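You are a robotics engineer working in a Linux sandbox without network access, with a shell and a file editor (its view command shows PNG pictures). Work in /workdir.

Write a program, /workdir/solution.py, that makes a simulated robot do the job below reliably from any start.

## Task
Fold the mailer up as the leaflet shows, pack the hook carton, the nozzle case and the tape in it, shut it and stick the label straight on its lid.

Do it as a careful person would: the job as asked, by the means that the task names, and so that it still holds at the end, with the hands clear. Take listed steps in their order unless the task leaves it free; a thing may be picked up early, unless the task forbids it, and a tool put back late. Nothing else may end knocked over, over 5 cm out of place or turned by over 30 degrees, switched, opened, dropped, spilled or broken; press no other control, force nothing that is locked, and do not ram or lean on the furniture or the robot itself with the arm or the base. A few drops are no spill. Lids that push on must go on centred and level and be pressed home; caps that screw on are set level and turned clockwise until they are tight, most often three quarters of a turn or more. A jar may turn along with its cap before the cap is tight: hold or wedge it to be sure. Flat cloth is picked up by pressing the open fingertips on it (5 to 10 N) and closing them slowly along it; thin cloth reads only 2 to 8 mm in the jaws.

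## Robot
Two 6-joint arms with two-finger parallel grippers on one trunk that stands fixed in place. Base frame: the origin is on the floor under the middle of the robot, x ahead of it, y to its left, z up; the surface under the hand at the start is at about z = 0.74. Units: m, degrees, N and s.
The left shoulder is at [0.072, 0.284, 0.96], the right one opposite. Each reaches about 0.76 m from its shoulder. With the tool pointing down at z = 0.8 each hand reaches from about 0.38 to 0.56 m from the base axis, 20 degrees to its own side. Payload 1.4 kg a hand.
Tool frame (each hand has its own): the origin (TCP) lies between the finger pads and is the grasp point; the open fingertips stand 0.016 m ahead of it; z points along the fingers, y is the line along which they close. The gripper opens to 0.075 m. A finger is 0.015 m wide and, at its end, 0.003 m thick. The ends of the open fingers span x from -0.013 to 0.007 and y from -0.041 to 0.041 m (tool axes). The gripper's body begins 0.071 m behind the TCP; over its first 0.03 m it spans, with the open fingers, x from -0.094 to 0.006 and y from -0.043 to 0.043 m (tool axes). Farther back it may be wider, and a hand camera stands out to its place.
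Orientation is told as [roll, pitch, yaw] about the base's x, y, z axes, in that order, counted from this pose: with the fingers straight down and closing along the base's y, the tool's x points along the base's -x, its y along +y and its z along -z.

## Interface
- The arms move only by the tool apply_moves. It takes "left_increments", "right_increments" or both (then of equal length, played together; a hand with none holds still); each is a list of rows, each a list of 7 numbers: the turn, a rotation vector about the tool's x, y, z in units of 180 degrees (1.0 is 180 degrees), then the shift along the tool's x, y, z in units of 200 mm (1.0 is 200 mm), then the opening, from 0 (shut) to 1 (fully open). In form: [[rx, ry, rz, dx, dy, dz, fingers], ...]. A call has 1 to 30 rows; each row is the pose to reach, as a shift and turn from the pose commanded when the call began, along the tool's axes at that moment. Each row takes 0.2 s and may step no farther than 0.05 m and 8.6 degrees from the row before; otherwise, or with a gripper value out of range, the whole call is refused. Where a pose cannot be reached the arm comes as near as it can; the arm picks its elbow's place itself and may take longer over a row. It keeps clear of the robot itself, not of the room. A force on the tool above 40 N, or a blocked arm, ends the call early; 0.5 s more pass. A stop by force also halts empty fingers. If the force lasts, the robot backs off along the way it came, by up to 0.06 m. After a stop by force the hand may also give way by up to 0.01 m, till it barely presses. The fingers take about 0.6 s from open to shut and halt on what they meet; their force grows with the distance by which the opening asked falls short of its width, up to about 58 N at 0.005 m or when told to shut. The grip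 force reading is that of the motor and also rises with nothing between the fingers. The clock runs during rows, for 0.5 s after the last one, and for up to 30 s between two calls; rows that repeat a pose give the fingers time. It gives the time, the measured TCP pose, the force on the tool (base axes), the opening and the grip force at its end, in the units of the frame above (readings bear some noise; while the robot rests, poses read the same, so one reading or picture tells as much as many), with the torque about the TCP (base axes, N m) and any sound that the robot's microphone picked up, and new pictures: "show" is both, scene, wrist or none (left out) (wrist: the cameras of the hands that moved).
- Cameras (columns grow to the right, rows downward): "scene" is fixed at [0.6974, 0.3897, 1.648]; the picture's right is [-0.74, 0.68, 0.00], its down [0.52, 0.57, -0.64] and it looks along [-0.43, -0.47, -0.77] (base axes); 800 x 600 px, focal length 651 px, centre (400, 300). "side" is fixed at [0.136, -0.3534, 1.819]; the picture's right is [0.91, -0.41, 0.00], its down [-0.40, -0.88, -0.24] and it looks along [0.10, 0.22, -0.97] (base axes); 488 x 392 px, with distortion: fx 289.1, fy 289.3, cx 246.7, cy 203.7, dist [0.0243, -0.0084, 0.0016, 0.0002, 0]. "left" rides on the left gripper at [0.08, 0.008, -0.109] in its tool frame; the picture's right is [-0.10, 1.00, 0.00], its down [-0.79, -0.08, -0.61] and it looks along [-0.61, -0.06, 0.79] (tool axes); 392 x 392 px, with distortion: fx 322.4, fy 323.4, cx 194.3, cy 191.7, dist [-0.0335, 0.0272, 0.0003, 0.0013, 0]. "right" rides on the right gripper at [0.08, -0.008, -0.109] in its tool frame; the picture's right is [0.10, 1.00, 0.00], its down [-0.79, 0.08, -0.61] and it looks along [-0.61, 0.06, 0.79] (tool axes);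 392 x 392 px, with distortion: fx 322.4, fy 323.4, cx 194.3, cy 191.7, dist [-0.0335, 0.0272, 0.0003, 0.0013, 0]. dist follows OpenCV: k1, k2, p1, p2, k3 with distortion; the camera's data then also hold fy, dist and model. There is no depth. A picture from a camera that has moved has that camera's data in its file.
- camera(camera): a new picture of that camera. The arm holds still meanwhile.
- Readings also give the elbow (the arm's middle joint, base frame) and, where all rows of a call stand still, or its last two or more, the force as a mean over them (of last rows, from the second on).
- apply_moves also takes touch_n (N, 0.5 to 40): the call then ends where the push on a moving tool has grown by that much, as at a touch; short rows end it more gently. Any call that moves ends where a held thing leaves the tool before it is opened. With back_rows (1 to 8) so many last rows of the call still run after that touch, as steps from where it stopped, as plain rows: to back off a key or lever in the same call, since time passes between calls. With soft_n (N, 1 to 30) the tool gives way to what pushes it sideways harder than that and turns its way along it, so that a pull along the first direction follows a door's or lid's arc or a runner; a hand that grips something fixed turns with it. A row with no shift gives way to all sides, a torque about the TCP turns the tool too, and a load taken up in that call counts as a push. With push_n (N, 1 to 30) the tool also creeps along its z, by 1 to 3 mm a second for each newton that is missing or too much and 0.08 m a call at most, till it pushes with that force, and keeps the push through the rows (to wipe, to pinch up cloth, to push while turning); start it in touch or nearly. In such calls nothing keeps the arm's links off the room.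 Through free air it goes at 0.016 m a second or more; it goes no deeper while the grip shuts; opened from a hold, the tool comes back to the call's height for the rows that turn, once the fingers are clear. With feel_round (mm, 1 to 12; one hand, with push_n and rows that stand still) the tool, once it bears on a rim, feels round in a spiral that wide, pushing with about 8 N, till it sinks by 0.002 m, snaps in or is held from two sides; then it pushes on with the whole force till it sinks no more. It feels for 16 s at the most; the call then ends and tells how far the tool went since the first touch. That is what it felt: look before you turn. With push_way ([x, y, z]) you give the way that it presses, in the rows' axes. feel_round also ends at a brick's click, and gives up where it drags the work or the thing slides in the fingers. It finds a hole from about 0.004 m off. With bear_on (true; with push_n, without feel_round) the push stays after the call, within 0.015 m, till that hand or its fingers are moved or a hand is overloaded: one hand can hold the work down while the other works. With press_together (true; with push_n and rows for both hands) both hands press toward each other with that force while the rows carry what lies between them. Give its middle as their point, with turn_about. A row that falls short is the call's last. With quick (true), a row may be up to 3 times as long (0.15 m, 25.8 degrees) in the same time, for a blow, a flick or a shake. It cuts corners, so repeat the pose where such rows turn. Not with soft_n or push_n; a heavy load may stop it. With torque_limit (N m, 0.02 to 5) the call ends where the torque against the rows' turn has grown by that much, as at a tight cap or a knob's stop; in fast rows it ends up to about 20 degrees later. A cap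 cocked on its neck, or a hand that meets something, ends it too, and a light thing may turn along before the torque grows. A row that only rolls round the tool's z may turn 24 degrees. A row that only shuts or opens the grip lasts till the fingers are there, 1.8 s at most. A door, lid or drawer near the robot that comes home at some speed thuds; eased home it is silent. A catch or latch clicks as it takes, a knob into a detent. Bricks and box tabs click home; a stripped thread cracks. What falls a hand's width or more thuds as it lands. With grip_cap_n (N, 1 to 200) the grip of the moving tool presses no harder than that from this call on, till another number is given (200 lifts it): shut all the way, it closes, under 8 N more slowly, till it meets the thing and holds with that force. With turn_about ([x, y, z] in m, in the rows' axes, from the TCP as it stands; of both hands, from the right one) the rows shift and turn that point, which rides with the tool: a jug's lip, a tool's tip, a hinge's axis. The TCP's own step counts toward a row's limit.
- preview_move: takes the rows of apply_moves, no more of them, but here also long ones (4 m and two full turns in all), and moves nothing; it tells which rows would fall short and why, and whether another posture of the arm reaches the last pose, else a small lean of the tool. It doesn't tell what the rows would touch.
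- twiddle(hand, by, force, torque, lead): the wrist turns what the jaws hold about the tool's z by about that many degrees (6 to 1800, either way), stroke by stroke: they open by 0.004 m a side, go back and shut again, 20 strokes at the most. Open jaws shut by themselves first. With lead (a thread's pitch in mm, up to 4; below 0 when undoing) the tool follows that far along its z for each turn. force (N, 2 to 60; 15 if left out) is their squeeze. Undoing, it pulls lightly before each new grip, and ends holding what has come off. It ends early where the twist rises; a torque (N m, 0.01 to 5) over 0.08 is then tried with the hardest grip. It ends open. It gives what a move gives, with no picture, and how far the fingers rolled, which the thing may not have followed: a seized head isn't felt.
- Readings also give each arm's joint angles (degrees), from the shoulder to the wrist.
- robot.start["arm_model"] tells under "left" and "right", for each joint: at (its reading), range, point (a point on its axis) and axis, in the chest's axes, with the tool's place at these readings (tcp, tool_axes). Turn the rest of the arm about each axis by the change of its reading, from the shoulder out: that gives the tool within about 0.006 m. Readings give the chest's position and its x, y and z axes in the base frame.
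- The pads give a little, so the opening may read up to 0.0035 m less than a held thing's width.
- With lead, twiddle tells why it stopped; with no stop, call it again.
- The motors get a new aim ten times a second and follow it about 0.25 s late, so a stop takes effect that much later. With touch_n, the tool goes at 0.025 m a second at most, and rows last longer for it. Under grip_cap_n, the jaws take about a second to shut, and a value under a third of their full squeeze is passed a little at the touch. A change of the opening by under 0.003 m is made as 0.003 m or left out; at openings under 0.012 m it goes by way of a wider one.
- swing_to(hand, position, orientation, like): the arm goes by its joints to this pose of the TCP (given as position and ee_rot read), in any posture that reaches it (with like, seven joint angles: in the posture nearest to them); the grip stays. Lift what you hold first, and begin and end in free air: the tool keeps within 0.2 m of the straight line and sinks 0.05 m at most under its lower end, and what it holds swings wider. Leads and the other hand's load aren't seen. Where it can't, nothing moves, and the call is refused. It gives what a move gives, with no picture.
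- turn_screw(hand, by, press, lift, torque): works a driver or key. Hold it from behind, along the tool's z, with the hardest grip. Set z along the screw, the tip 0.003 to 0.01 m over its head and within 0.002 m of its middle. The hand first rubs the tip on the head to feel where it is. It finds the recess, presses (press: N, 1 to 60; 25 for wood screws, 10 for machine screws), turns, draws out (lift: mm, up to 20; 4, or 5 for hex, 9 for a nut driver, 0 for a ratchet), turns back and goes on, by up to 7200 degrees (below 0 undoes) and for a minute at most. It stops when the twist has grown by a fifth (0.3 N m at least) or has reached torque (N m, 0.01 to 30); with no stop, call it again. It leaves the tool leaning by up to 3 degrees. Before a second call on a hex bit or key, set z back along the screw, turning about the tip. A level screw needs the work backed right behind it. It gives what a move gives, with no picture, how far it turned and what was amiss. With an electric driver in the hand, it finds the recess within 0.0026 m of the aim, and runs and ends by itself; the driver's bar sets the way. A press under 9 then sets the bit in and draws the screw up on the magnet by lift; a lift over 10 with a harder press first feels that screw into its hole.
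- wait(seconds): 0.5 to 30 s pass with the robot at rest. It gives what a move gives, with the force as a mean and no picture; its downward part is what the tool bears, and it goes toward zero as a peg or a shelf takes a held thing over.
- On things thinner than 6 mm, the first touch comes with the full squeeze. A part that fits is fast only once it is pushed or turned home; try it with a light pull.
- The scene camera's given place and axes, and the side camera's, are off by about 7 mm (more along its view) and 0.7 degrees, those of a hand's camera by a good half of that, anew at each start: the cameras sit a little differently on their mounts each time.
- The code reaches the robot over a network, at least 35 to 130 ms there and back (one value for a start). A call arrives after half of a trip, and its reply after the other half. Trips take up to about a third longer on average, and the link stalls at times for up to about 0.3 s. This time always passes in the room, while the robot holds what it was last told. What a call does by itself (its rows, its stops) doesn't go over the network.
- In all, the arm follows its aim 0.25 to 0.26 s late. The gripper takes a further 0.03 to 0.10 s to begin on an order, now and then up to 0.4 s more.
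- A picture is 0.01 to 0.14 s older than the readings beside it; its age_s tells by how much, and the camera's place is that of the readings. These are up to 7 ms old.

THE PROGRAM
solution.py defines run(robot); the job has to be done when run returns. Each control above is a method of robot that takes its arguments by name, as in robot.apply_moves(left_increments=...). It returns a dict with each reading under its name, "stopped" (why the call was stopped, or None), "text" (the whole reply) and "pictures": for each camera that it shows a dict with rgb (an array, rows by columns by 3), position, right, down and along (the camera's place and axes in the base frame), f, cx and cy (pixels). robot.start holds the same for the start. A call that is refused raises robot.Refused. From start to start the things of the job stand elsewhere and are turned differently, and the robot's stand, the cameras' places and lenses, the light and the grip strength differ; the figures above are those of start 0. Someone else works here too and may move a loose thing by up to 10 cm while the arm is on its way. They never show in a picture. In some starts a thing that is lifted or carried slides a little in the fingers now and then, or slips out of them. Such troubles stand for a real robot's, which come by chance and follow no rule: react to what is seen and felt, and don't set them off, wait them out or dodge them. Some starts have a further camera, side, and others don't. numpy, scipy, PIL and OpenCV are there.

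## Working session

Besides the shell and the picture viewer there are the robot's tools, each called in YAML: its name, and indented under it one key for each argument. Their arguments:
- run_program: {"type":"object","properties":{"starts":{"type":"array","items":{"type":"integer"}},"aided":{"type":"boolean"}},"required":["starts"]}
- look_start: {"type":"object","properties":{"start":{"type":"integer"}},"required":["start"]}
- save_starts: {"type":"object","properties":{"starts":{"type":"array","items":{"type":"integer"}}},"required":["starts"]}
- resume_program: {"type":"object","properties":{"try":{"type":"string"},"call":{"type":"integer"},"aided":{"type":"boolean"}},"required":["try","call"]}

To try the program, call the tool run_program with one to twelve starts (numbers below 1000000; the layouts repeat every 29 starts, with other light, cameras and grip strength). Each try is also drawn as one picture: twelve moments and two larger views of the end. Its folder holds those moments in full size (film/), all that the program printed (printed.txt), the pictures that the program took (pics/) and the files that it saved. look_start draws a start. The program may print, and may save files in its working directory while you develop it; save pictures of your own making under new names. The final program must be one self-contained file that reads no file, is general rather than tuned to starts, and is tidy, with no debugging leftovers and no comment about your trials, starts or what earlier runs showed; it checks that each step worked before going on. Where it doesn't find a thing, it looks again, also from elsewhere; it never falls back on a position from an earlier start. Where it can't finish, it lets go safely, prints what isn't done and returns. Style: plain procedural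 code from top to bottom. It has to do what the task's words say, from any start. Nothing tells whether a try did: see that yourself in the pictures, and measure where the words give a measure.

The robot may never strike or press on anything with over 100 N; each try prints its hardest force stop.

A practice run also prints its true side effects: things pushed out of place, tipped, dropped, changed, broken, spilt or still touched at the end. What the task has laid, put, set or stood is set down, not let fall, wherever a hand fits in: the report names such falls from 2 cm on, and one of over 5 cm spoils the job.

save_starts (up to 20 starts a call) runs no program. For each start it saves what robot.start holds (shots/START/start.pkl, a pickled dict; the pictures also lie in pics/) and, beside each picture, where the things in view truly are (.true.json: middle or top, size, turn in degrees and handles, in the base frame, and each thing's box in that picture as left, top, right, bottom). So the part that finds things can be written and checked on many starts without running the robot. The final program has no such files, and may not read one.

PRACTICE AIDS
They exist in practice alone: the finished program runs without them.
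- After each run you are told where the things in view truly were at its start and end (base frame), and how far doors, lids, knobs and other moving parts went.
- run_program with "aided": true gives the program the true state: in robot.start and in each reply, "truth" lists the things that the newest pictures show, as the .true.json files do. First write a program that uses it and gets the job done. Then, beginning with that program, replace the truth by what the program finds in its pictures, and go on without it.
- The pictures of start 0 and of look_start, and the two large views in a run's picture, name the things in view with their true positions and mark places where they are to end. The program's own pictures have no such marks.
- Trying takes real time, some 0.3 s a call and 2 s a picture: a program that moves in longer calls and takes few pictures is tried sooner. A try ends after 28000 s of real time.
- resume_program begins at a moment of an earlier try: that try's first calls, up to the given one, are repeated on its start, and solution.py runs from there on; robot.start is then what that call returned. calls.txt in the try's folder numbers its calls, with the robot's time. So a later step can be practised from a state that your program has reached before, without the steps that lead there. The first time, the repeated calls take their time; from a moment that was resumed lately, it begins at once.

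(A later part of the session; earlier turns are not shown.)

```bash
cd /workdir; cat src/d_spot.py src/d_z_place.py
```

```text
# ---------------------------------------------------------------- seeing the other things

def patch(u0, u1, v0, v1):
    return np.array([(u0, v0), (u1, v0), (u1, v1), (u0, v1)], float)


def disc(radius):
    return radius * np.array([turn(Z, angle)[:2, 0] for angle in range(0, 360, 15)])


FEEDER = 75  # height of the label on it, mm
LABEL = patch(-45.5, 45.5, -50, 50)
# For each thing the height of its top (mm), the yaws to try, and for each shade the patches that it covers or shuns.
LOOKS = {
    "label": (FEEDER, range(-60, 61, 3), {"white": [(LABEL * 1.25, -1), (LABEL, 1)],
                                          "dark": [(patch(-15, 95, -58, 58), 1), (LABEL, 0)]}),
    "hook carton": (20, range(0, 360, 5), {"green": [(patch(-44, 44, 3, 30), -0.5), (patch(-37.5, 37.5, 8, 24), 1)],
                                           "white": [(patch(-37.5, 37.5, -24, 8), 1)]}),
    "nozzle case": (20, range(0, 180, 5), {"blue": [(patch(-31, 31, -20, 20), 1), (patch(-25, 25, -14, 14), -1)],
                                           "white": [(patch(-25, 25, -14, 14), 1)]}),
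    "tape": (20, [0], {"yellow": [(disc(40), -0.3), (disc(24.5), 1), (disc(15), -1)]})}


def shades(rgb, seen):
    """How far each spot of a top view has each shade, from 0 to 1."""
    (r, g, b), least = rgb.transpose(2, 0, 1), rgb.min(-1)
    ramps = {"green": 7 * (g - np.maximum(r, b)) / (g + 20) - 0.4,
             "blue": 7 * (b - r) / (b + 20) - 1.7,
             "yellow": np.minimum(8 * (np.minimum(r, g) - b) / (g + 20) - 3, g / 60 - 1.2),
             "white": 2 * least / (np.percentile(least[seen], 99.8) + 1) - 0.8,
             "dark": 4 - 5 * rgb.mean(-1) / (np.percentile(rgb[seen], 60) + 1)}
    return {shade: np.float32(np.clip(ramp, 0, 1) * seen) for shade, ramp in ramps.items()}


def spot(view, name, centre, half, cell):
    """Slide a thing's stencils over a top view. Gives how well they fit at best (0 to 1), and its x, y and yaw there."""
    height, yaws, stencils = LOOKS[name]
    masked = np.dstack([view.rgb, np.uint8(~robot_mask(view)) * 255])
    top, _ = top_view(view._replace(rgb=masked), centre, TABLE + height / 1000, half, cell)
    seen, best = top[..., 3] > 250, (0, None)
    if seen.sum() < 100:
        return best
    shade = shades(top[..., :3], seen)
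    for yaw in yaws:
        score = 1
        for colour, patches in stencils.items():
            middle = int(max(np.linalg.norm(outline, axis=1).max() for outline, _ in patches) / 1000 / cell) + 2
            stencil = np.zeros((8 * middle + 4,) * 2, np.float32)
            for outline, weight in patches:
                corners = (outline @ turn(Z, yaw)[:2, :2].T / 1000 / cell + middle) * 4 + 1.5
                cv2.fillPoly(stencil, [np.int32(corners[:, ::-1] * 16)], weight, shift=4)
            stencil = cv2.resize(stencil, None, fx=0.25, fy=0.25, interpolation=cv2.INTER_AREA)
            cover = cv2.filter2D(shade[colour], -1, stencil / stencil[stencil > 0].sum(), borderType=cv2.BORDER_CONSTANT)
            score = score * np.maximum(cover, 0) ** (1 / len(stencils))
        if score.max() > best[0]:
            index = np.array(np.unravel_index(score.argmax(), score.shape))
            best = (score.max(), np.r_[centre[:2] + (index - len(score) // 2) * cell, yaw])
    return best


def search(name, views=None):
    """Rough x, y and yaw of a thing, from the fixed cameras or else from a hand that looks round."""
    hand, cell, enough = ("left", 0.005, 0.65) if name == "label" else ("right", 0.003, 0.5)
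    views, shoulder = views or [look(camera) for camera in S.fixed], np.array([0.06, 0.3 * SIGN[hand], 0.98])
    for heading in (0, 30, -30, 55, None):
        score, pose = max((spot(view, name, np.array([0.58, 0.27 * SIGN[hand]]), 0.42, cell) for view in views),
                          key=lambda found: found[0])
        print("search", name, "%.2f" % score)  #dev
        if score > enough:
            return pose
        if heading is not None:
            R = turn(Z, -SIGN[hand] * heading)
            travel({hand: (shoulder + 0.25 * R[:, 0], R @ DOWN, JAW)})
            views = [look(camera) for camera in (hand, *S.fixed)]
    raise Failed("the %s is not found" % name)


def fit_label(view, pose, height, near=-45.5):
    """Put the label's edges, from this u on, on those in the picture.

    Gives its x, y and yaw, its height (mm) and the share of the edges that was found.
    """
    marks = np.array([(u, 50 * s, 0, 0, s, 0) for u in np.arange(near + 3, 44, 3) for s in (1, -1)] +
                     [(u, v, 0, np.sign(u), 0, 0) for u in (-45.5, 45.5) if u >= near for v in range(-46, 47, 3)])
    white = cv2.GaussianBlur(np.float32(view.rgb).min(-1), (0, 0), 0.7)
    white[robot_mask(view)] = np.nan
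    guess, x = np.r_[pose[:2] * 1000, height + TABLE * 1000, pose[2]], np.zeros(4)

    def pixels(x, out, aside=0):
        points = marks[:, None, :3] + out[..., None] * marks[:, None, 3:] + aside * np.cross(marks[:, None, 3:], Z)
        return project(view.camera, (points @ turn(Z, guess[3] + x[3]).T + guess[:3] + x[:3]) / 1000)

    for span in (16, 8, 4, 3):
        offsets = np.arange(-span - 1, span + 6.01, 0.5)
        line = cv2.remap(white, np.float32(pixels(x, offsets)), None, cv2.INTER_LINEAR, borderValue=np.nan)
        drop = np.nan_to_num(line[:, :-14] - np.max([line[:, 4:-10], line[:, 9:-5], line[:, 14:]], 0))
        shift, strength = peak(drop / np.nanmax(np.append(line, 1)), offsets[2:-12])
        use = strength > 0.15
        if use.sum() < 15:
            return pose, height, 0
        found = pixels(x, shift[:, None])
        along = pixels(x, shift[:, None], 1) - found
        across = along[..., ::-1] * [1, -1] / np.linalg.norm(along, axis=-1, keepdims=True)

        def misses(x):
            return ((pixels(x, np.zeros(1)) - found) * across).sum((1, 2))[use]

        x = robust_steps(misses, x, np.diag([0.002, 0.002, 0.002 * span ** 2, 0.01]), span / 4)[0]
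    state = guess + x
    return np.r_[state[:2] / 1000, state[3]], state[2] - TABLE * 1000, (np.abs(misses(x)) < 1).sum() / len(marks)


# ---------------------------------------------------------------- room on the table

# What the mailer and the hands take up low over the table in each part of the job (u, v in mm).
FOOTPRINTS = {
    "flat": [(-120, -140), (-55, -228), (55, -228), (120, -201), (197, -138), (283, -70), (283, 70), (197, 138),
             (55, 228), (-55, 228), (-120, 140)],
    "walls": [(-120, -207), (-55, -228), (55, -228), (55, 228), (-55, 228), (-120, 180)],
    "right side": [(-90, -130), (-15, -250), (45, -250), (55, 228), (-55, 228)],
    "left side": [(-180, 215), (-45, 310), (45, 310), (180, 270), (60, -130), (-60, -130)],
    "wings": [(-60, -110), (60, -110), (75, 300), (15, 300), (-180, 110)],
    "box": [(-60, -100), (60, -100), (60, 180), (-180, 180)]}


def free_y(footprint, spots, low, high):
    """The y, near the present one, at which a footprint clears the tray and the feeder at each (x, yaw)."""
    corners = np.array(FOOTPRINTS[footprint]) / 1000
    edge = np.linspace(corners, np.roll(corners, -1, 0), 8).reshape(-1, 2)
    points = np.vstack([edge @ turn(Z, yaw)[:2, :2].T + [x, 0] for x, yaw in spots])

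    def merit(y):
        gap = min(-cv2.pointPolygonTest(np.float32(outline), (x, v + y), True) for outline in S.obstacles for x, v in points)
        return min(gap, 0.035) - 0.05 * abs(y - S.pose[1])

    return max(np.arange(low, high + 0.001, 0.005), key=merit)


def note_obstacles(views):
    """Outlines of the tray, in which the things lie in a row, and of the feeder with its label."""
    goods, label = np.array([search(name, views)[:2] for name in GOODS]), search("label", views)
    row = max((a - b for a in goods for b in goods), key=np.linalg.norm)
    S.obstacles = [patch(*bounds) @ turn(Z, yaw)[:2, :2].T / 1000 + centre for bounds, yaw, centre in (
        ((-130, 130, -65, 65), np.degrees(np.arctan2(row[1], row[0])), goods.mean(0)), ((-46, 96, -60, 60), label[2], label[:2]))]


def drag_blank(goal):
    """Slide the flat blank to a new pose under both hands' fingertips, making up for what the arms give."""
    start, axes = S.pose, stance(-90, 5, 15)
    along = {hand: np.clip(370 - 1000 * at(hand, (0, 115, 0), axes)[0][0], -75, 85) for hand in HANDS}
    travel({hand: at(hand, (along[hand], 115, 70), axes) for hand in HANDS})
    move({hand: [at(hand, (along[hand], 115, 14), axes)] for hand in HANDS}, step=0.01)
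    bear_down(12, *HANDS)
    landed = {hand: where(hand)[0] - at(hand, (along[hand], 115, 0), axes)[0] for hand in HANDS}
    for S.pose in [*np.linspace(start, goal, int(np.abs((goal - start) / [0.03, 0.03, 6]).max()) + 2)[1:], goal]:
        ways = {}
        for hand in HANDS:
            p, R, _ = at(hand, (along[hand], 115, 0), axes)
            p = p + landed[hand] + np.clip(aim(hand)[0] - where(hand)[0], -0.02, 0.02)
            ways[hand] = [(np.r_[p[:2], aim(hand)[0][2]], R, 0)]
        move(ways, step=0.01, swing=3)
        bear_down(12, *HANDS)
    rep("dragged")  #dev
    move({hand: [(where(hand)[0], aim(hand)[1], 0), at(hand, (along[hand], 115, 90), axes)] for hand in HANDS}, step=0.015)
    park(*HANDS)


def see_blank():
    """Set the flat blank's rough pose; gives the fixed cameras' views."""
    views = [look(name) for name in S.fixed]
    score, S.pose = find_blank(views)
    if score < 0.4:
        score, S.pose = find_blank(views + [look(hand) for hand in HANDS])
    print("blank %.2f" % score, S.pose * [1000, 1000, 1])  #dev
    if score < 0.4:
        raise Failed("the flat mailer is not found")
    return views


def find_mailer():
    """Bring the blank within easy reach, and use it as the target that calibrates the arms and the cameras."""
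    move({hand: [park_pose(hand)] for hand in HANDS}, step=0.045)
    note_obstacles(see_blank())
    for attempt in range(6):
        x = np.clip(S.pose[0], 0.3, 0.35)
        goal = np.array([x, free_y("flat", [(x, 4)], -0.13, 0.1), 4])
        if attempt < 4 and (np.abs(S.pose - goal) > [0.021, 0.016, 4.5]).any():
            drag_blank(goal)
            see_blank()
            continue
        pose, surveys = S.pose, {hand: survey(hand, S.pose) for hand in HANDS}
        views = see_blank()
        print("sightings", [len(sightings) for sightings, _ in surveys.values()])  #dev
        if (np.abs(S.pose - pose) < [0.008, 0.008, 3]).all() and min(len(sightings) for sightings, _ in surveys.values()) > 3:
            break
    else:
        raise Failed("the mailer is not seen well enough")
    S.pose = calibrate(pose, surveys)
    for view in views:
        camera, _, count = fit_outline(view, S.pose, reach=15)
        if count >= 80:
            S.fixed[view.name] = camera
    note_obstacles([view._replace(camera=S.fixed[view.name]) for view in views])
```

```bash
cd /workdir; cat src/e_walls.py src/f_sides.py
```

```text
# ---------------------------------------------------------------- front and back wall

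def ear_grip(wall, angle, bend, slant, opening=0.0, back=0.0):
    """Stop that pinches the ear of the front or back wall, the hand slanting toward the wall's upper edge."""
    s = 1 if wall == "back" else -1
    uv = np.array([92 * s, 113]) + back * turn(Z, -s * slant)[:2, 1]
    return grip("left %s ear" % wall, {wall: angle, "left %s ear" % wall: bend}, uv, s * slant, opening)


def carry(hand, way, **options):
    """Go through (mailer's pose, stop) pairs, taking the mailer along."""
    waypoints = []
    for pose, stop in way:
        S.pose = np.array(pose, float)
        waypoints.append(at(hand, *stop))
    move({hand: waypoints}, **options)


def pinches_card(hand):
    return 0.0008 < S.last[hand + "_opening"] < 0.014


def take_ear(wall, slant):
    """Pry the right ear of a flat wall off the table and pinch it."""
    u = 78 if wall == "back" else -78
    pin = stance(-90, 5 if wall == "back" else 15, 20)
    locate("left")
    hold("left", u, 55, pin)
    for _ in range(3):
        locate("right")
        lift_edge("right", u, 139.5, 49.5)
        point, axes, _ = ear_grip(wall, 0, 45, slant)
        trace("right", [(point + [0, 55, 35], axes, 34), (point + [0, 52, 0], axes, 34)])
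        trace("right", [(point, axes, 34)], step=0.015)
        trace("right", [(point, axes, 0)], rest=3)
        rep("ear", "right")  #dev
        if pinches_card("right"):
            trace("left", [((u, 55, 70), pin)])
            return park("left")
        trace("right", [(point, axes, 34), (point + [0, 52, 10], axes, 34)])
    raise Failed("the %s wall's ear is not caught" % wall)


def raise_back_wall(y):
    """Carry the blank by the ear to where the hand has room, take a new grip and fold the wall well over."""
    trace("right", [ear_grip("back", angle, 50, 0) for angle in (0, 15, 30, 42, 54)], step=0.015)
    carry("right", [((0.35, y, -15), ear_grip("back", 54, 50, 0))], step=0.015)
    pause(2)
    trace("right", [ear_grip("back", 40, 45, 0), ear_grip("back", 26, 34, 0)], step=0.015)
    trace("right", [ear_grip("back", 26, 34, 0, 20)], rest=2)
    locate("left", worked={"back": 23, "right back ear": 28})
    park("left")
    trace("right", [ear_grip("back", 24, 40, 40, 20)])
    trace("right", [ear_grip("back", 24, 40, 40)], rest=3)
    rep("ear", "right")  #dev
    way = [((x, y, yaw), ear_grip("back", angle, bend, 40)) for angle, bend, x, yaw in [
        (40, 48, 0.35, -12), (60, 40, 0.36, -8), (80, 20, 0.38, -4), (100, 0, 0.39, 0), (120, -8, 0.39, 0),
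        (135, -12, 0.39, 0), (143, -13, 0.39, 0)]]
    carry("right", way, step=0.015)
    pause(3)
    carry("right", way[:2:-1] + [((0.43, y, 13 + 50 * y), ear_grip("back", 86, 10, 40))], step=0.015)
    trace("right", [ear_grip("back", 86, 10, 40, 25)], rest=3)
    trace("right", [ear_grip("back", 86, 10, 40, 25, 55)])
    trace("right", [((-5, 195, 115), stance(-20, 12, 18), 55)])
    locate("right", worked={"back": 77, "right back ear": 3, "right wing": -10})
    if S.folds["back"] < 60:
        raise Failed("the back wall does not stand")


def raise_front_wall(y):
    """Fold the front wall over by its ear, stand it upright and hand it to the left hand."""
    way = [((x, y, yaw + 50 * y), ear_grip("front", angle, bend, 45)) for angle, bend, x, yaw in [
        (30, 45, 0.43, 14), (60, 30, 0.41, 14), (80, 15, 0.39, 14), (100, 3, 0.37, 14), (120, -6, 0.35, 18)]]
    carry("right", way, step=0.015)
    pause(5)
    carry("right", [way[-2], ((0.39, y, 0), ear_grip("front", 92, 15, 45))], step=0.015)
    locate("left", worked={"front": 90, "right front ear": 10, "back": 72})
    if S.folds["front"] < 55:
        raise Failed("the front wall does not stand")
    take_front_wall("left")
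    let_go("right", 25, 55)
    trace("right", [((-60, 190, 130), stance(0, 3, 25), 25)])


def raise_walls():
    take_ear("back", 0)
    y = free_y("walls", [(0.35, -15), (0.43, 14), (0.35, 18)], -0.11, 0.09)
    raise_back_wall(y)
    take_ear("front", 45)
    raise_front_wall(y)


# ---------------------------------------------------------------- ears and side walls

def let_go(hand, opening, back):
    """Take the load off, open the jaws so wide and draw them back so far (mm)."""
    p, R = where(hand)
    go(hand, p, R)
    go(hand, p, R, opening / 1000, rest=2, grip_cap_n=200)
    go(hand, p - R[:, 2] * back / 1000, R)


def turned(hand, point, axis, angle):
    """Waypoint that turns the hand about a line of the mailer's frame."""
    origin, frame = frame_of(S.pose)
    centre, spin, (p, R) = origin + frame @ point / 1000, turn(frame @ axis, angle), aim(hand)
    return centre + spin @ (p - centre), spin @ R, S.opening[hand]


def tilt_front_wall(hand, angle):
    move({hand: [turned(hand, [-54, 0, 1.5], Y, angle - S.folds["front"])]}, swing=3)
    S.folds["front"] = angle


def shift_mailer(hand, pose):
    """Slide the mailer, which this hand holds, to a new pose."""
    p, R = where(hand)
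    go(hand, p, R)
    spin = turn(Z, pose[2] - S.pose[2])
    go(hand, frame_of(pose)[0] + spin @ (p - frame_of(S.pose)[0]), spin @ R, step=0.015, swing=4)
    S.pose = np.array(pose, float)
    go(hand, *where(hand))


def take_front_wall(hand):
    angle = S.folds["front"]
    ahead, z = polar(angle, 46.5)
    point, axes = np.array([-54 - ahead, 60, z]), stance(-90, 90 - angle, 26)
    trace(hand, [(point - 60 * axes[:, 2] + [0, 0, 50], axes, 45), (point - 50 * axes[:, 2], axes, 45)])
    trace(hand, [(point, axes, 45)], step=0.02)
    trace(hand, [(point, axes, 0)], rest=3)
    if not pinches_card(hand):
        raise Failed("the front wall is not caught")


def insist(hand, stop, most=30):
    """Make up for what the arm gives under a springy load at this stop."""
    for _ in range(2):
        extra = -lag(hand)
        trace(hand, [(stop[0] + extra * min(1, most / np.linalg.norm(extra)), *stop[1:])], step=0.01)


EAR_STANCES = {"back": {0: (0, 0, 52), 45: (5, 5, 56), 80: (20, 32, 48), 105: (22, 48, 30), 138: (15, 48, 28)},
               "front": {0: (-45, 20, 20), 45: (0, 25, 35), 90: (-15, 28, 35), 138: (-60, 10, 45)}}


def fold_ear(hand, wall, peak):
    """Push an ear round from behind with the shut fingertips, so far that it springs back to square.

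    They slide toward the ear's end meanwhile, so that their friction keeps the wall drawn upright.
    """
    def stop(bend, along, off=5):
        R, p = placings({wall: upright, "left %s ear" % wall: bend})["left %s ear" % wall]
        stances = EAR_STANCES[wall]
        angles = [np.interp(bend, list(stances), column) for column in zip(*stances.values())]
        return R @ [85 if wall == "back" else -83, 90 + along, -off] + p, stance(*angles), 0

    upright = S.folds[wall] if wall == "front" else (S.folds[wall] + 85) / 2
    first = min(S.folds["%s %s ear" % (hand, wall)], 60)
    point, axes, _ = stop(first, 30, off=22)
    trace(hand, [(point + [0, 40, 70], axes), (point + [0, 35, 5], axes), (point, axes)])
    way = [stop(bend, np.interp(bend, [0, 70, peak], [32, 28, 40])) for bend in np.linspace(first, peak, 10)]
    trace(hand, way, step=0.015)
    insist(hand, way[-1])
    pause(3)
    trace(hand, [stop(125, 43), stop(105, 48), stop(90, 52), stop(70, 45, off=14)], step=0.015)
    point, axes, _ = stop(70, 45, off=14)
    trace(hand, [(point + [0, 45, 60], axes)])


LOCKED_SIDE = {"outer": 89.6, "top": 81, "inner": 98.5, "front ear": 89.5, "back ear": 89.5}


def on_inner_wall(outer, roll, along, u=0.0):
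    """Point on the outer face of the left inner wall, so far from its crease."""
    R, p = placings({"left outer": outer, "left top": roll / 2, "left inner": roll / 2})["left inner"]
    return R @ [u, 165.1 + along, 0] + p


def leaning(out, ahead):
    """Axes of a tool that points ahead and keeps its pads level along u."""
    return turn(X, -out) @ stance(0, ahead)


def raise_side(hand):
    """Take the flat side panel up by its cut edge and crease its outer wall, which springs half way back."""
    def edge(out, z):
        return (0, 227.3 + out, z), stance(0, 3, 8), 55, 1

    def face(outer, roll, along, out, ahead, opening):
        return on_inner_wall(outer, roll, along) + [0, 0, floor - 1], leaning(out, ahead), opening, 1

    trace(hand, [((20, 220, 130), stance(0, 3, 25), 55), edge(10, 50)])
    floor = feel_table(hand, edge(10, 0))
    trace(hand, [edge(9, floor - 0.5), edge(-14, floor - 0.5)], step=0.005)
    trace(hand, [face(3, 10, 48, 8, 3, 55), face(8, 20, 48, 12, 3, 55), face(15, 25, 48, 20, 3, 55)], step=0.02)
    trace(hand, [face(30, 30, 48, 35, 10, 55), face(45, 30, 48, 40, 15, 50), face(60, 30, 48, 40, 20, 45),
                 face(75, 30, 48, 40, 25, 45), face(90, 35, 48, 40, 25, 45)], step=0.02)
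    trace(hand, [face(60, 20, 48, 40, 20, 45), face(30, 10, 55, 45, 15, 55), face(25, 0, 90, 45, 15, 55)], step=0.02)


def pinch_ears(hand):
    """Stand the back wall up by its ear, then take both ears of this side where their ends meet.

    A light pinch that slides down them draws the back wall the rest of the way.
    """
    def on_ear(angle, v, opening, back=0):
        R, p = placings({"back": angle})["back"]
        axes = turn(Y, 90 - angle) @ leaning(0, 44)
        return R @ [81, v, 23] + p - back * axes[:, 2], axes, opening

    axes, angle = leaning(0, 40), S.folds["back"]
    trace(hand, [((0, 190, 170), leaning(20, 25), 28), ((-5, 94, 130), leaning(0, 30), 28)])
    if angle < 80:
        trace(hand, [on_ear(angle, 94, 28, 60)])
        trace(hand, [on_ear(angle, 94, 28)], step=0.02)
        trace(hand, [on_ear(angle, 91, 0)], rest=3)
        trace(hand, [on_ear(a, 90, 0) for a in np.linspace(angle, 92, 5)[1:]])
        trace(hand, [on_ear(88, 92, 28)], rest=2)
        locate(worked={"back": 78, hand + " back ear": 78})
    else:
        trace(hand, [((14, 94, 80), axes, 28)])
    trace(hand, [((11, 93, 22), axes, 28)], step=0.015)
    trace(hand, [((11, 90, 22), axes, 0)], rest=6, grip_cap_n=8)
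    level = where(hand)[0][2] - (86.5 - S.folds["back"]) / 900
    for _ in range(6):
        missing = where(hand)[0][2] - level
        if missing < 0.001:
            break
        go(hand, aim(hand)[0] - Z * (missing + 0.001), aim(hand)[1], step=0.004)
    locate(worked={"back": 87, hand + " back ear": 91, hand + " front ear": 91})
    go(hand, *aim(hand), rest=3, grip_cap_n=200)
    lean_on(hand)


def roll_side(hand):
    """Roll the side wall over the ears and squeeze it. A light pinch that slides down then draws the tabs home."""
    def face(outer, roll, out, ahead, opening):
        axes = leaning(out, ahead)
        return on_inner_wall(outer, roll, 45, -10) + 3 * axes[:, 1], axes, opening, -1

    axes = leaning(0, 28)
    trace(hand, [((-10, 235, 110), leaning(40, 15), 0), ((-10, 230, 60), leaning(50, 15), 0)])
    trace(hand, [face(25, 5, 50, 15, 0), face(45, 15, 50, 15, 0), face(70, 20, 45, 20, 0), face(90, 35, 35, 28, 0),
                 face(90, 60, 20, 28, 0), face(90, 85, 0, 28, 10)], step=0.02)
    trace(hand, [((-10, 42, 72), axes, 70, -1)], rest=1)
    trace(hand, [((-10, v, z), axes, opening, -1) for v, z, opening in ((43, 58, 68), (49, 43, 56))], step=0.008)
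    trace(hand, [((-8, v, z), axes, opening, -1) for v, z, opening in ((59, 31, 42), (73, 22, 26))], step=0.008)
    S.heard.clear()
    for u, z in ((-8, 24), (0, 18), (-14, 28)):
        trace(hand, [((u, 90, z), axes, 0)], rest=3, grip_cap_n=200)
        rep("squeezed", hand)  #dev
        trace(hand, [((u, 90, z - 2), axes, 0)], rest=3, grip_cap_n=10)
        trace(hand, [((u, 90, 2), axes, 0)], step=0.004)
        peek("slid", hand, hand)  #dev
        if "click" in S.heard:
            locked = {hand + " " + panel: angle for panel, angle in LOCKED_SIDE.items()}
            S.folds.update(locked, front=89.5, back=89)
            return S.locked.update(locked)
        trace(hand, [((u, 86, 26), axes, 30)], step=0.008)
    raise Failed("the %s side wall does not lock" % hand)


def hold_side(hand):
    """Pinch the finished side wall, the hand leaning well back out of the other one's way."""
    axes = leaning(0, 44)
    trace(hand, [((-5, 90, 20), leaning(0, 28), 24)], rest=2, grip_cap_n=200)
    trace(hand, [((8, 90, 22), axes, 24)])
    trace(hand, [((8, 90, 22), axes, 0)], rest=3)
    lean_on(hand)


def prepare_side(hand):
    """Fold both ears of a side in and take its wall off the table, while the other hand holds the front wall."""
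    locate(hand, worked={"front": 81})
    for wall in ("back", "front"):
        ear = "%s %s ear" % (hand, wall)
        for peak in (146, 154, 160):
            fold_ear(hand, wall, peak)
            locate(hand, worked={ear: 79, "back": 65})
            if S.folds[ear] > 67:
                break
        else:
            raise Failed("the %s does not stay in" % ear)
    for _ in range(3):
        raise_side(hand)
        locate(hand, worked={hand + " outer": 43, hand + " top": 6})
        if S.folds[hand + " outer"] > 25:
            return
    raise Failed("the %s side wall does not come up" % hand)


def prepare_sides():
    tilt_front_wall("left", 82)
    shift_mailer("left", (0.39, free_y("right side", [(0.39, 0)], -0.09, 0.12), 0))
    lean_on("left")
    prepare_side("right")
    shift_mailer("left", (0.39, free_y("left side", [(0.39, 0)], -0.15, 0.06), 0))
    locate("right")
    take_front_wall("right")
    let_go("left", 45, 70)
    lean_on("right")
    prepare_side("left")


def lock_sides():
    tilt_front_wall("right", 90)
    locate("left", worked={"front": 89})
    pinch_ears("left")
    let_go("right", 45, 70)
    locate("right", worked={"front": 87})
    roll_side("right")
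    hold_side("right")
    let_go("left", 28, 80)
    locate("left")
    roll_side("left")
    for hand in HANDS:
        let_go(hand, 30, 80)
    locate(*HANDS)
    park(*HANDS)
```

```bash
cd /workdir; cat src/g_pack.py src/h_lid.py src/i_label.py
```

```text
# ---------------------------------------------------------------- packing

# Length and width of each thing, and where along v it goes (mm).
GOODS = {"hook carton": (75, 48, 50), "nozzle case": (62, 40, 0), "tape": (49, 49, -50)}
Grasp = namedtuple("Grasp", "p R lean by_ends width over")


def choose_grasp(name, place):
    """A way to take a thing at this x, y and yaw by two sides, and the place from which the hand then sees it.

    The hand leans as it has to under the standing lid; the less it leans, the nearer to its end it takes the thing.
    Where need be it comes a little askew, and the jaws turn the thing straight.
    """
    heading = np.degrees(np.arctan2(place[1] + 0.3, place[0] - 0.06))
    yaws = [heading + k for k in (0, 20, -20, 40, -40, 65, -65, 90, -90)] if name == "tape" else [place[2], place[2] + 180]
    choices = []
    for skews, leans in (((0,), (32, 36, 40, 28, 24)), ((12, -12, 22, -22), (32, 40, 48, 24)), ((0, 12, -12, 22, -22), (18, 12))):
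        choices += [(yaw, skew, lean, False) for skew in skews for lean in leans for yaw in yaws]
        if name == "nozzle case" and skews == (0,):
            choices += [(yaw + 90, 0, lean, True) for lean in (32, 36, 40, 24, 16) for yaw in yaws]
    for yaw, skew, lean, by_ends in choices:
        R, ahead = turn(Z, yaw + skew) @ stance(0, lean), 4 if name == "tape" or by_ends else min(4, 1.3 * lean - 37)
        p = np.r_[place[:2], TABLE + 0.01] + ahead / 1000 * turn(Z, yaw)[:, 0] - R @ TIP
        for over in (p + Z * 0.06 - 0.05 * R[:, 2], p + Z * 0.1):
            if reachable("right", p, R) and reachable("right", over, R):
                return Grasp(p, R, lean, by_ends, GOODS[name][0 if by_ends else 1], over)
    raise Failed("the %s is out of reach" % name)


def holds(grasp):
    return abs(S.last["right_opening"] * 1000 - grasp.width + 1) < 6


def pick(name):
    """Find a thing, take it gently by two sides and lift it. Gives the grasp, or None if it was missed."""
    place = search(name)
    for _ in range(4):
        grasp = choose_grasp(name, place)
        travel({"right": (grasp.over, grasp.R, JAW)})
        before, (score, place) = place, spot(look("right"), name, place, 0.13, 0.001)
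        print("close look %.2f" % score, None if place is None else (place - before) * [1000, 1000, 1])  #dev
        if score < 0.5:
            park("right")
            place = search(name)
        elif np.linalg.norm((place - before)[:2]) < 0.015:
            break
    grasp = choose_grasp(name, place)
    judge(name, place)  #dev
    p, R, opening = grasp.p, grasp.R, min(JAW, grasp.width / 1000 + 0.027)
    travel({"right": (grasp.over, R, JAW)})
    go("right", p + Z * 0.025, R, opening, step=0.025)
    go("right", p, R, step=0.008)
    go("right", p, R, 0, rest=6, grip_cap_n=12)
    rep("gripped %d %s" % (grasp.lean, grasp.by_ends), "right")  #dev
    if holds(grasp) and go("right", p + Z * 0.04, R, step=0.015, holding=True) and holds(grasp):
        return grasp
    go("right", *aim("right"), opening, rest=2)
    go("right", grasp.over, R)
    return None


def put_in(name, grasp):
    """Set the held thing on the mailer's floor. Beside a wall the hand leans away from it."""
    v, opening = -GOODS[name][2], grasp.width + 6
    axes = stance(-90, 0, grasp.lean) if grasp.by_ends else leaning(-v / 4.7, grasp.lean)
    u = 0 if grasp.by_ends else min(8, 1.3 * grasp.lean - 35)
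    back = 0.08 * unit(grasp.p[:2] - [0.06, -0.3])
    for p in (np.r_[grasp.p[:2] - share * back, TABLE + 0.13] for share in (1, 0.5, 0)):
        if reachable("right", p, grasp.R):
            break
    if (go("right", p, grasp.R, holding=True) and travel({"right": at("right", (u - 12, v * 0.6, 110), axes)}, holding=True)
            and trace("right", [((u, v * 0.7, 60), axes), ((u, v, 25), axes)], step=0.015, holding=True)):
        trace("right", [((u, v, 13), axes)], step=0.005)
        rep("down", "right")  #dev
        trace("right", [((u, v, 13), axes, opening)], rest=2)
        trace("right", [((u, v, 32), axes, opening)], step=0.008)
        trace("right", [((u - 3, v * 0.7, 60), axes, opening), ((u - 15, v * 0.6, 115), axes, opening)])
    else:
        p, R = aim("right")
        go("right", np.r_[p[:2], max(p[2], TABLE + 0.12)], R)


def is_packed(name, views):
    score, place = max((spot(view, name, S.pose, 0.11, 0.002) for view in views.values()), key=lambda found: found[0])
    print("packed", name, "%.2f" % score, None if place is None else local(np.r_[place[:2], TABLE])[:2])  #dev
    return score > 0.4 and (np.abs((place - S.pose)[:2] @ turn(Z, S.pose[2])[:2, :2]) < [0.035, 0.068]).all()


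def pack():
    for name in GOODS:
        for _ in range(5):
            grasp = pick(name)
            if grasp:
                put_in(name, grasp)
                if is_packed(name, locate("right", viewpoint="above")):
                    break
            park("right")
        else:
            raise Failed("the %s does not get into the mailer" % name)
        show_items()  #dev
    park("right")


# ---------------------------------------------------------------- the lid

def on_lid(lid, flap, u, v):
    """Point on the outer face of the lid or its flap, from its place on the flat blank."""
    R, p = placings({"back": 90, "lid": lid, "flap": flap})["lid" if u < 223 else "flap"]
    return R @ [u, v, 0] + p


def lid_lean():
    """How far the lid has come from upright toward shut."""
    return S.folds["back"] + S.folds["lid"] - 90


def take_side(hand):
    """Pinch a finished side wall from above."""
    axes = leaning(0, 48)
    travel({hand: at(hand, (-32, 135, 110), leaning(15, 30), 26)})
    trace(hand, [((-26, 90, 84), leaning(0, 44), 26)])
    trace(hand, [((-14, 90, 48), axes, 26)], step=0.015)
    trace(hand, [((-14, 90, 48), axes, 0)], rest=3, grip_cap_n=200)
    if not pinches_card(hand):
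        raise Failed("the %s side wall is not caught" % hand)


def leave_side(hand):
    let_go(hand, 26, 0)
    trace(hand, [((-26, 90, 82), leaning(0, 44), 26), ((-32, 135, 110), leaning(15, 30), 26)], step=0.025)


def crease_flap():
    """Pinch the flap and fold it right over, so that it springs back to about square.

    The lid is tipped back meanwhile, as the hand cannot point upward.
    """
    def stop(lid, flap, opening=0, back=0):
        point, axes, _ = grip("flap", {"back": 90, "lid": lid, "flap": flap}, (254, 50), 35)
        return point - back * axes[:, 2], axes @ turn(Z, 180), opening

    lid, flap = lid_lean(), S.folds["flap"]
    travel({"right": at("right", *stop(lid, flap, 45, 60))})
    trace("right", [stop(lid, flap, 45)], step=0.02)
    trace("right", [stop(lid, flap)], rest=3, grip_cap_n=200)
    trace("right", [stop(-15, 30), stop(-30, 70), stop(-44, 110), stop(-53, 135), stop(-54, 140)], swing=5)
    peek("peak", "scene", *HANDS)  #dev
    pause(4)
    trace("right", [stop(-44, 115), stop(-25, 90), stop(0, 80)], swing=5)
    trace("right", [stop(0, 80, 24)], rest=2)
    trace("right", [stop(-4, 80, 24, 55)])


def crease_wing(hand):
    """Pinch a wing and fold it square; it springs half way back."""
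    def stop(bend, opening, back=0):
        point, axes, _ = grip("left wing", {"back": 90, "lid": lid, "left wing": bend}, (176, 120), 22)
        return point - back * axes[:, 2], axes, opening

    lid, first = lid_lean(), max(S.folds[hand + " wing"], -8) + 2
    travel({hand: at(hand, *stop(first + 3, 56, 50))})
    trace(hand, [stop(first, 56)], step=0.02)
    trace(hand, [stop(first, 0)], rest=3, grip_cap_n=200)
    trace(hand, [stop(bend, 0) for bend in np.linspace(first, 96, 8)], rest=6)
    trace(hand, [stop(72, 0), stop(52, 0)])
    trace(hand, [stop(52, 24)], rest=2)
    trace(hand, [stop(52, 24, 45)])


def flatten_wing(hand, gap):
    """Push a creased wing in with one finger and squeeze it toward the lid, so that it springs back to square."""
    def stop(v, opening, off=1):
        return R @ [168, v, -off] + p, axes, opening, 1

    folds = {"back": 90, "lid": lid_lean()}
    R, p = placings(folds)["lid"]
    axes = grip("left wing", folds, (176, 120), 22)[1]
    travel({hand: at(hand, *stop(142, 34, 9))})
    trace(hand, [stop(84, 34, 9), stop(68, 32, 4), stop(59, 28)], step=0.012)
    trace(hand, [stop(58, gap)], rest=6)
    peek("squeezed", "scene", hand)  #dev
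    trace(hand, [stop(60, 30), stop(74, 36, 4), stop(125, 36, 7)], step=0.015)


def fold_wing(hand):
    """Fold a wing till it stays about square; a wing that stands out would catch on the side wall."""
    wing = hand + " wing"
    locate(hand, viewpoint="front")
    for gap in (11, 11, 9.5, 8):
        if S.folds[wing] < 35:
            crease_wing(hand)
            locate(hand, worked={wing: 50}, viewpoint="front")
        if S.folds[wing] >= 35:
            flatten_wing(hand, gap)
            locate(hand, worked={wing: 83}, viewpoint="front")
        if S.folds[wing] > 79.5:
            return
    raise Failed("the %s does not stay in" % wing)


def crease_lid():
    locate("left")
    take_side("left")
    shift_mailer("left", (0.45, free_y("box", [(0.45, 0)], -0.09, 0.01), 0))
    lean_on("left", 20)
    locate("right", viewpoint="front")
    for _ in range(2):
        crease_flap()
        locate("right", worked={"flap": 76, "lid": -5}, viewpoint="front")
        if S.folds["flap"] > 55:
            break
    else:
        raise Failed("the flap does not stay folded")
    shift_mailer("left", (0.405, free_y("wings", [(0.405, 0)], -0.06, 0.05), 0))
    lean_on("left")
    fold_wing("right")
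    take_side("right")
    leave_side("left")
    shift_mailer("right", (0.405, free_y("wings", [(0.405, 0)], -0.15, 0.05), 0))
    lean_on("right")
    fold_wing("left")


def astride(lid, flap, ahead, along=42, slack=0):
    """Stop with the near fingertip on the flap, so far from its crease, and the far finger on the lid."""
    axes = stance(-90, ahead, 0) @ turn(Y, -np.interp(lid + flap, [70, 150], [35, 15]))
    front, ridge = on_lid(lid, flap, 223 + along, 0), on_lid(lid, 0, 222.9, 0)
    down = on_lid(lid, 0, 221.9, 0) - ridge
    back = ridge + down * ((front - ridge) @ axes[:, 2]) / (down @ axes[:, 2]) * (ahead < lid)
    return front, axes, (back - front) @ axes[:, 1] + slack, -1


def on_ridge(lid, u, ahead, opening, down=0):
    """Stop with the far finger's tip on the lid."""
    return on_lid(lid, 0, u, 0) - [0, 0, down], stance(-90, ahead, 0) @ turn(Y, -15), opening, 1


def shut_lid(hand):
    """Hold the flap folded under between the jaws, swing the lid down, let the flap out and press the lid home."""
    lid = lid_lean()
    point, *rest = astride(lid, S.folds["flap"], 0, slack=10)
    travel({hand: at(hand, point + [0, 110, 15], stance(-90, 0, 42), *rest[1:])})
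    trace(hand, [(point + [0, 0, 12], *rest)], step=0.02)
    for state in ((lid + 8, 90, -3, 42, 7), (lid + 12, 102, -6, 42, 4), (8, 115, -3), (14, 118, 20), (27, 118, 34), (40, 118, 44), (52, 118, 46), (63, 118, 46, 38)):
        trace(hand, [astride(*state)], step=0.008, swing=5)
        peek("%d %d" % state[:2], "scene", hand)  #dev
    for state in ((68, 203, 30, 45, 2), (72, 203, 12, 45, 2), (90, 203, 5, 45, 6)):
        trace(hand, [on_ridge(*state)], step=0.008, swing=5)
        peek("%d %d" % (state[0], state[2]), "scene", hand)  #dev
    pause(2)
    trace(hand, [on_ridge(90, 203, 5, 45, -12)], step=0.003)
    trace(hand, [on_ridge(90, 203, 5, 45, -70)], step=0.015)


def close():
    shift_mailer("right", (0.42, np.clip(S.pose[1], -0.08, -0.02), -17))
    leave_side("right")
    park("left")
    locate("right", viewpoint="front")
    shut_lid("right")
    S.locked.update(("flap", "left wing", "right wing"))
    locate("right", worked={"lid": 90})
    if lid_lean() < 84:
        raise Failed("the lid does not stay shut")


# ---------------------------------------------------------------- the label

LID = 67.5  # height of the shut lid, mm
LABEL_PLACE = -20  # v of the label's middle on it, mm


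def label_grip(dip, slant, u, v, z, opening=0.0, roll=0.0):
    """Stop for the lower pad, with the jaws over and under the label's near edge.

    The hand slants in from the left, and the plane between its jaws dips toward the label's far edge.
    """
    axes = turn(X, roll) @ turn(Y, dip) @ turn(Z, -slant) @ np.column_stack([-Y, -Z, X])
    return np.array([u, v, z], float), axes, opening, 1


def on_corner(dip, back=0):
    """Place along u and height of the pinch when the label's near strip is bent up by the dip."""
    out, z = polar(dip, 17 + back)
    return -15 - out, z - 1.5


def choose_scoop(place):
    """Dip and slant at which the left hand reaches the label, and a stop from which it sees it."""
    for dip in (35, 45, 30, 55, 65):
        for slant in (20, 25, 30, 15, 10):
            stops = [label_grip(dip, slant, u, v, FEEDER + z, opening, roll) for u, v, z, opening, roll in (
                (-60, 15, 60, 40, 0), (-62, 40, -8, 30, 0), (-30, 40, 10, 30, 0), (-30, 40, 80, 0, 24))]
            if all(reachable("left", *at("left", *stop, pose=place)[:2]) for stop in stops):
                return dip, slant, stops[0]
    raise Failed("the label is out of reach")


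def find_label():
    """The label's x, y and yaw and its height (mm) as the left hand sees them, and that hand's dip and slant."""
    place = search("label")
    for _ in range(4):
        dip, slant, stop = choose_scoop(place)
        travel({"left": at("left", *stop, pose=place)})
        S.tag = "find label"  #dev
        view = look("left")
        score, seen = spot(view, "label", place, 0.16, 0.002)
        seen, level, share = fit_label(view, seen, FEEDER) if score > 0.4 else (place, 0, 0)
        print("label %.2f share %.2f level %.1f" % (score, share, level), (seen - place) * [1000, 1000, 1], dip, slant)  #dev
        judge("label", seen)  #dev
        if share < 0.4:
            park("left")
            place = search("label")
        elif (np.abs(seen - place) < [0.015, 0.015, 8]).all():
            return seen, level, dip, slant
        else:
            place = seen
    raise Failed("the label is not seen well enough")


def take_label():
    """Scoop up the label's free left corner, pinch it and peel the label off sideways. Gives the hand's slant."""
    place, level, dip, slant = find_label()

    def stop(u, v, z, opening=0.0, roll=0.0):
        return label_grip(dip, slant, u, v, level + z, opening, roll)

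    opening, (u, z) = np.interp(dip, [35, 65], [26, 42]), on_corner(dip)
    under = min(-36, -43.5 + 8 / np.tan(np.radians(dip)))
    trace("left", [stop(-62, 44, 30, opening), stop(-62, 44, -8, opening)], place, step=0.015)
    trace("left", [stop(under, 40, -8, opening)], place, step=0.008)
    trace("left", [stop(under, 40, -2, opening), stop(u, 40, z, opening)], place, step=0.005)
    trace("left", [stop(u, 40, z)], place, rest=3, grip_cap_n=200)
    lab("shut", "left")  #dev
    way = [stop(*([0, line, 0] + turn(X, roll) @ [u, 40 - line, z]), roll=roll)
           for roll, line in ((8, 28), (16, 25), (24, 15), (24, -10), (24, -50), (24, -150))]
    trace("left", way, place, step=0.005, swing=3)
    lab("off", "left", "scene")  #dev
    return slant


def label_error(near):
    """How far the label lies from its place on the lid (u, v in mm, yaw) as the right hand sees both from above."""
    view = look("right")
    guess = np.r_[S.pose[:2] * 1000, 0, 0, 0, S.pose[2], [S.folds[hinge] for hinge in HINGES]]
    state, _ = fit_mailer([view], guess, np.r_[8, 8, 3, 1, 1, 3, [2 if hinge == "lid" else 0.3 for hinge in HINGES]])
    axes = turn(Z, state[5])[:2, :2]
    wanted = np.r_[(state[:2] + axes @ [1.5, LABEL_PLACE]) / 1000, state[5]]
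    seen, level, share = fit_label(view, wanted, LID + state[2] + 1, near)
    error = np.r_[(seen - wanted)[:2] @ axes * 1000, seen[2] - wanted[2]]
    print("label error", error, "level %.1f share %.2f" % (level - state[2], share), (state - guess)[:6])  #dev
    lab("   ")  #dev
    return error if share > 0.4 else None


def lay_label(slant):
    """Lay the label on the lid and slide it straight, pin its far edge and draw the lower finger out."""
    def stop(u, v, z, opening=0.0):
        return label_grip(30, slant, u, v, LID + z, opening)

    (u, z), (out, up) = on_corner(30), on_corner(30, 40)
    origin, axes = frame_of(S.pose)
    place = np.r_[(origin + axes @ [0.0015, LABEL_PLACE / 1000, 0])[:2], S.pose[2]]
    travel({"left": at("left", *stop(u, 40, 90), pose=place), "right": at("right", *VIEWPOINTS["lid"])})
    trace("left", [stop(u, 40, z + 1)], place, step=0.008)
    S.tag = "laid"  #dev
    for _ in range(5):
        error = label_error(-12)
        if error is None:
            raise Failed("the label is not seen on the lid")
        if (np.abs(error) < [1.5, 4, 1.2]).all():
            break
        place = place - np.r_[axes[:2, :2] @ error[:2] / 1000, error[2]]
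        trace("left", [stop(u, 40, z + 1)], place, step=0.004, swing=2)
    pin = stance(0, 10, 22)
    travel({"right": at("right", (32, 50, 110), pin, 0)})
    trace("right", [((32, 40, LID + 8), pin)], step=0.012)
    trace("right", [((32, 40, LID - 2), pin)], step=0.004)
    bear_down(12, "right")
    rep("pinned", "right")  #dev
    lab("pinned", "scene")  #dev
    trace("left", [stop(u, 40, z + 1, 12)], place, rest=3)
    trace("left", [stop(out, 40, up + 1, 12)], place, step=0.005)
    lab("free", "scene")  #dev
    trace("left", [stop(out, 80, 80, 12)], place)
    park("left")


def press_label():
    """Dab the label down all over, from its far edge to its near one; wiping would drag the box along."""
    axes, depth = stance(0, 10, 10), LID - lag("right")[2]
    way = [((32, 40, LID + 12), axes)]
    for u, columns in ((32, 1), (0, -1), (-30, 1)):
        for v in (60, 40, 20, 0, -20)[::columns]:
            way += [((u, v, z), axes) for z in (LID + 8, depth, depth, depth, LID + 8)]
    trace("right", way, step=0.02)
    trace("right", [((-40, 60, LID + 70), axes)])


def label():
    park("right")
    lay_label(take_label())
    press_label()
    locate("right", worked={"lid": 90}, viewpoint="lid")
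    error = label_error(-45.5)
    park("right")
    if error is None or abs(error[2]) > 5 or lid_lean() < 84:
        raise Failed("the label does not lie straight on a shut lid")
```

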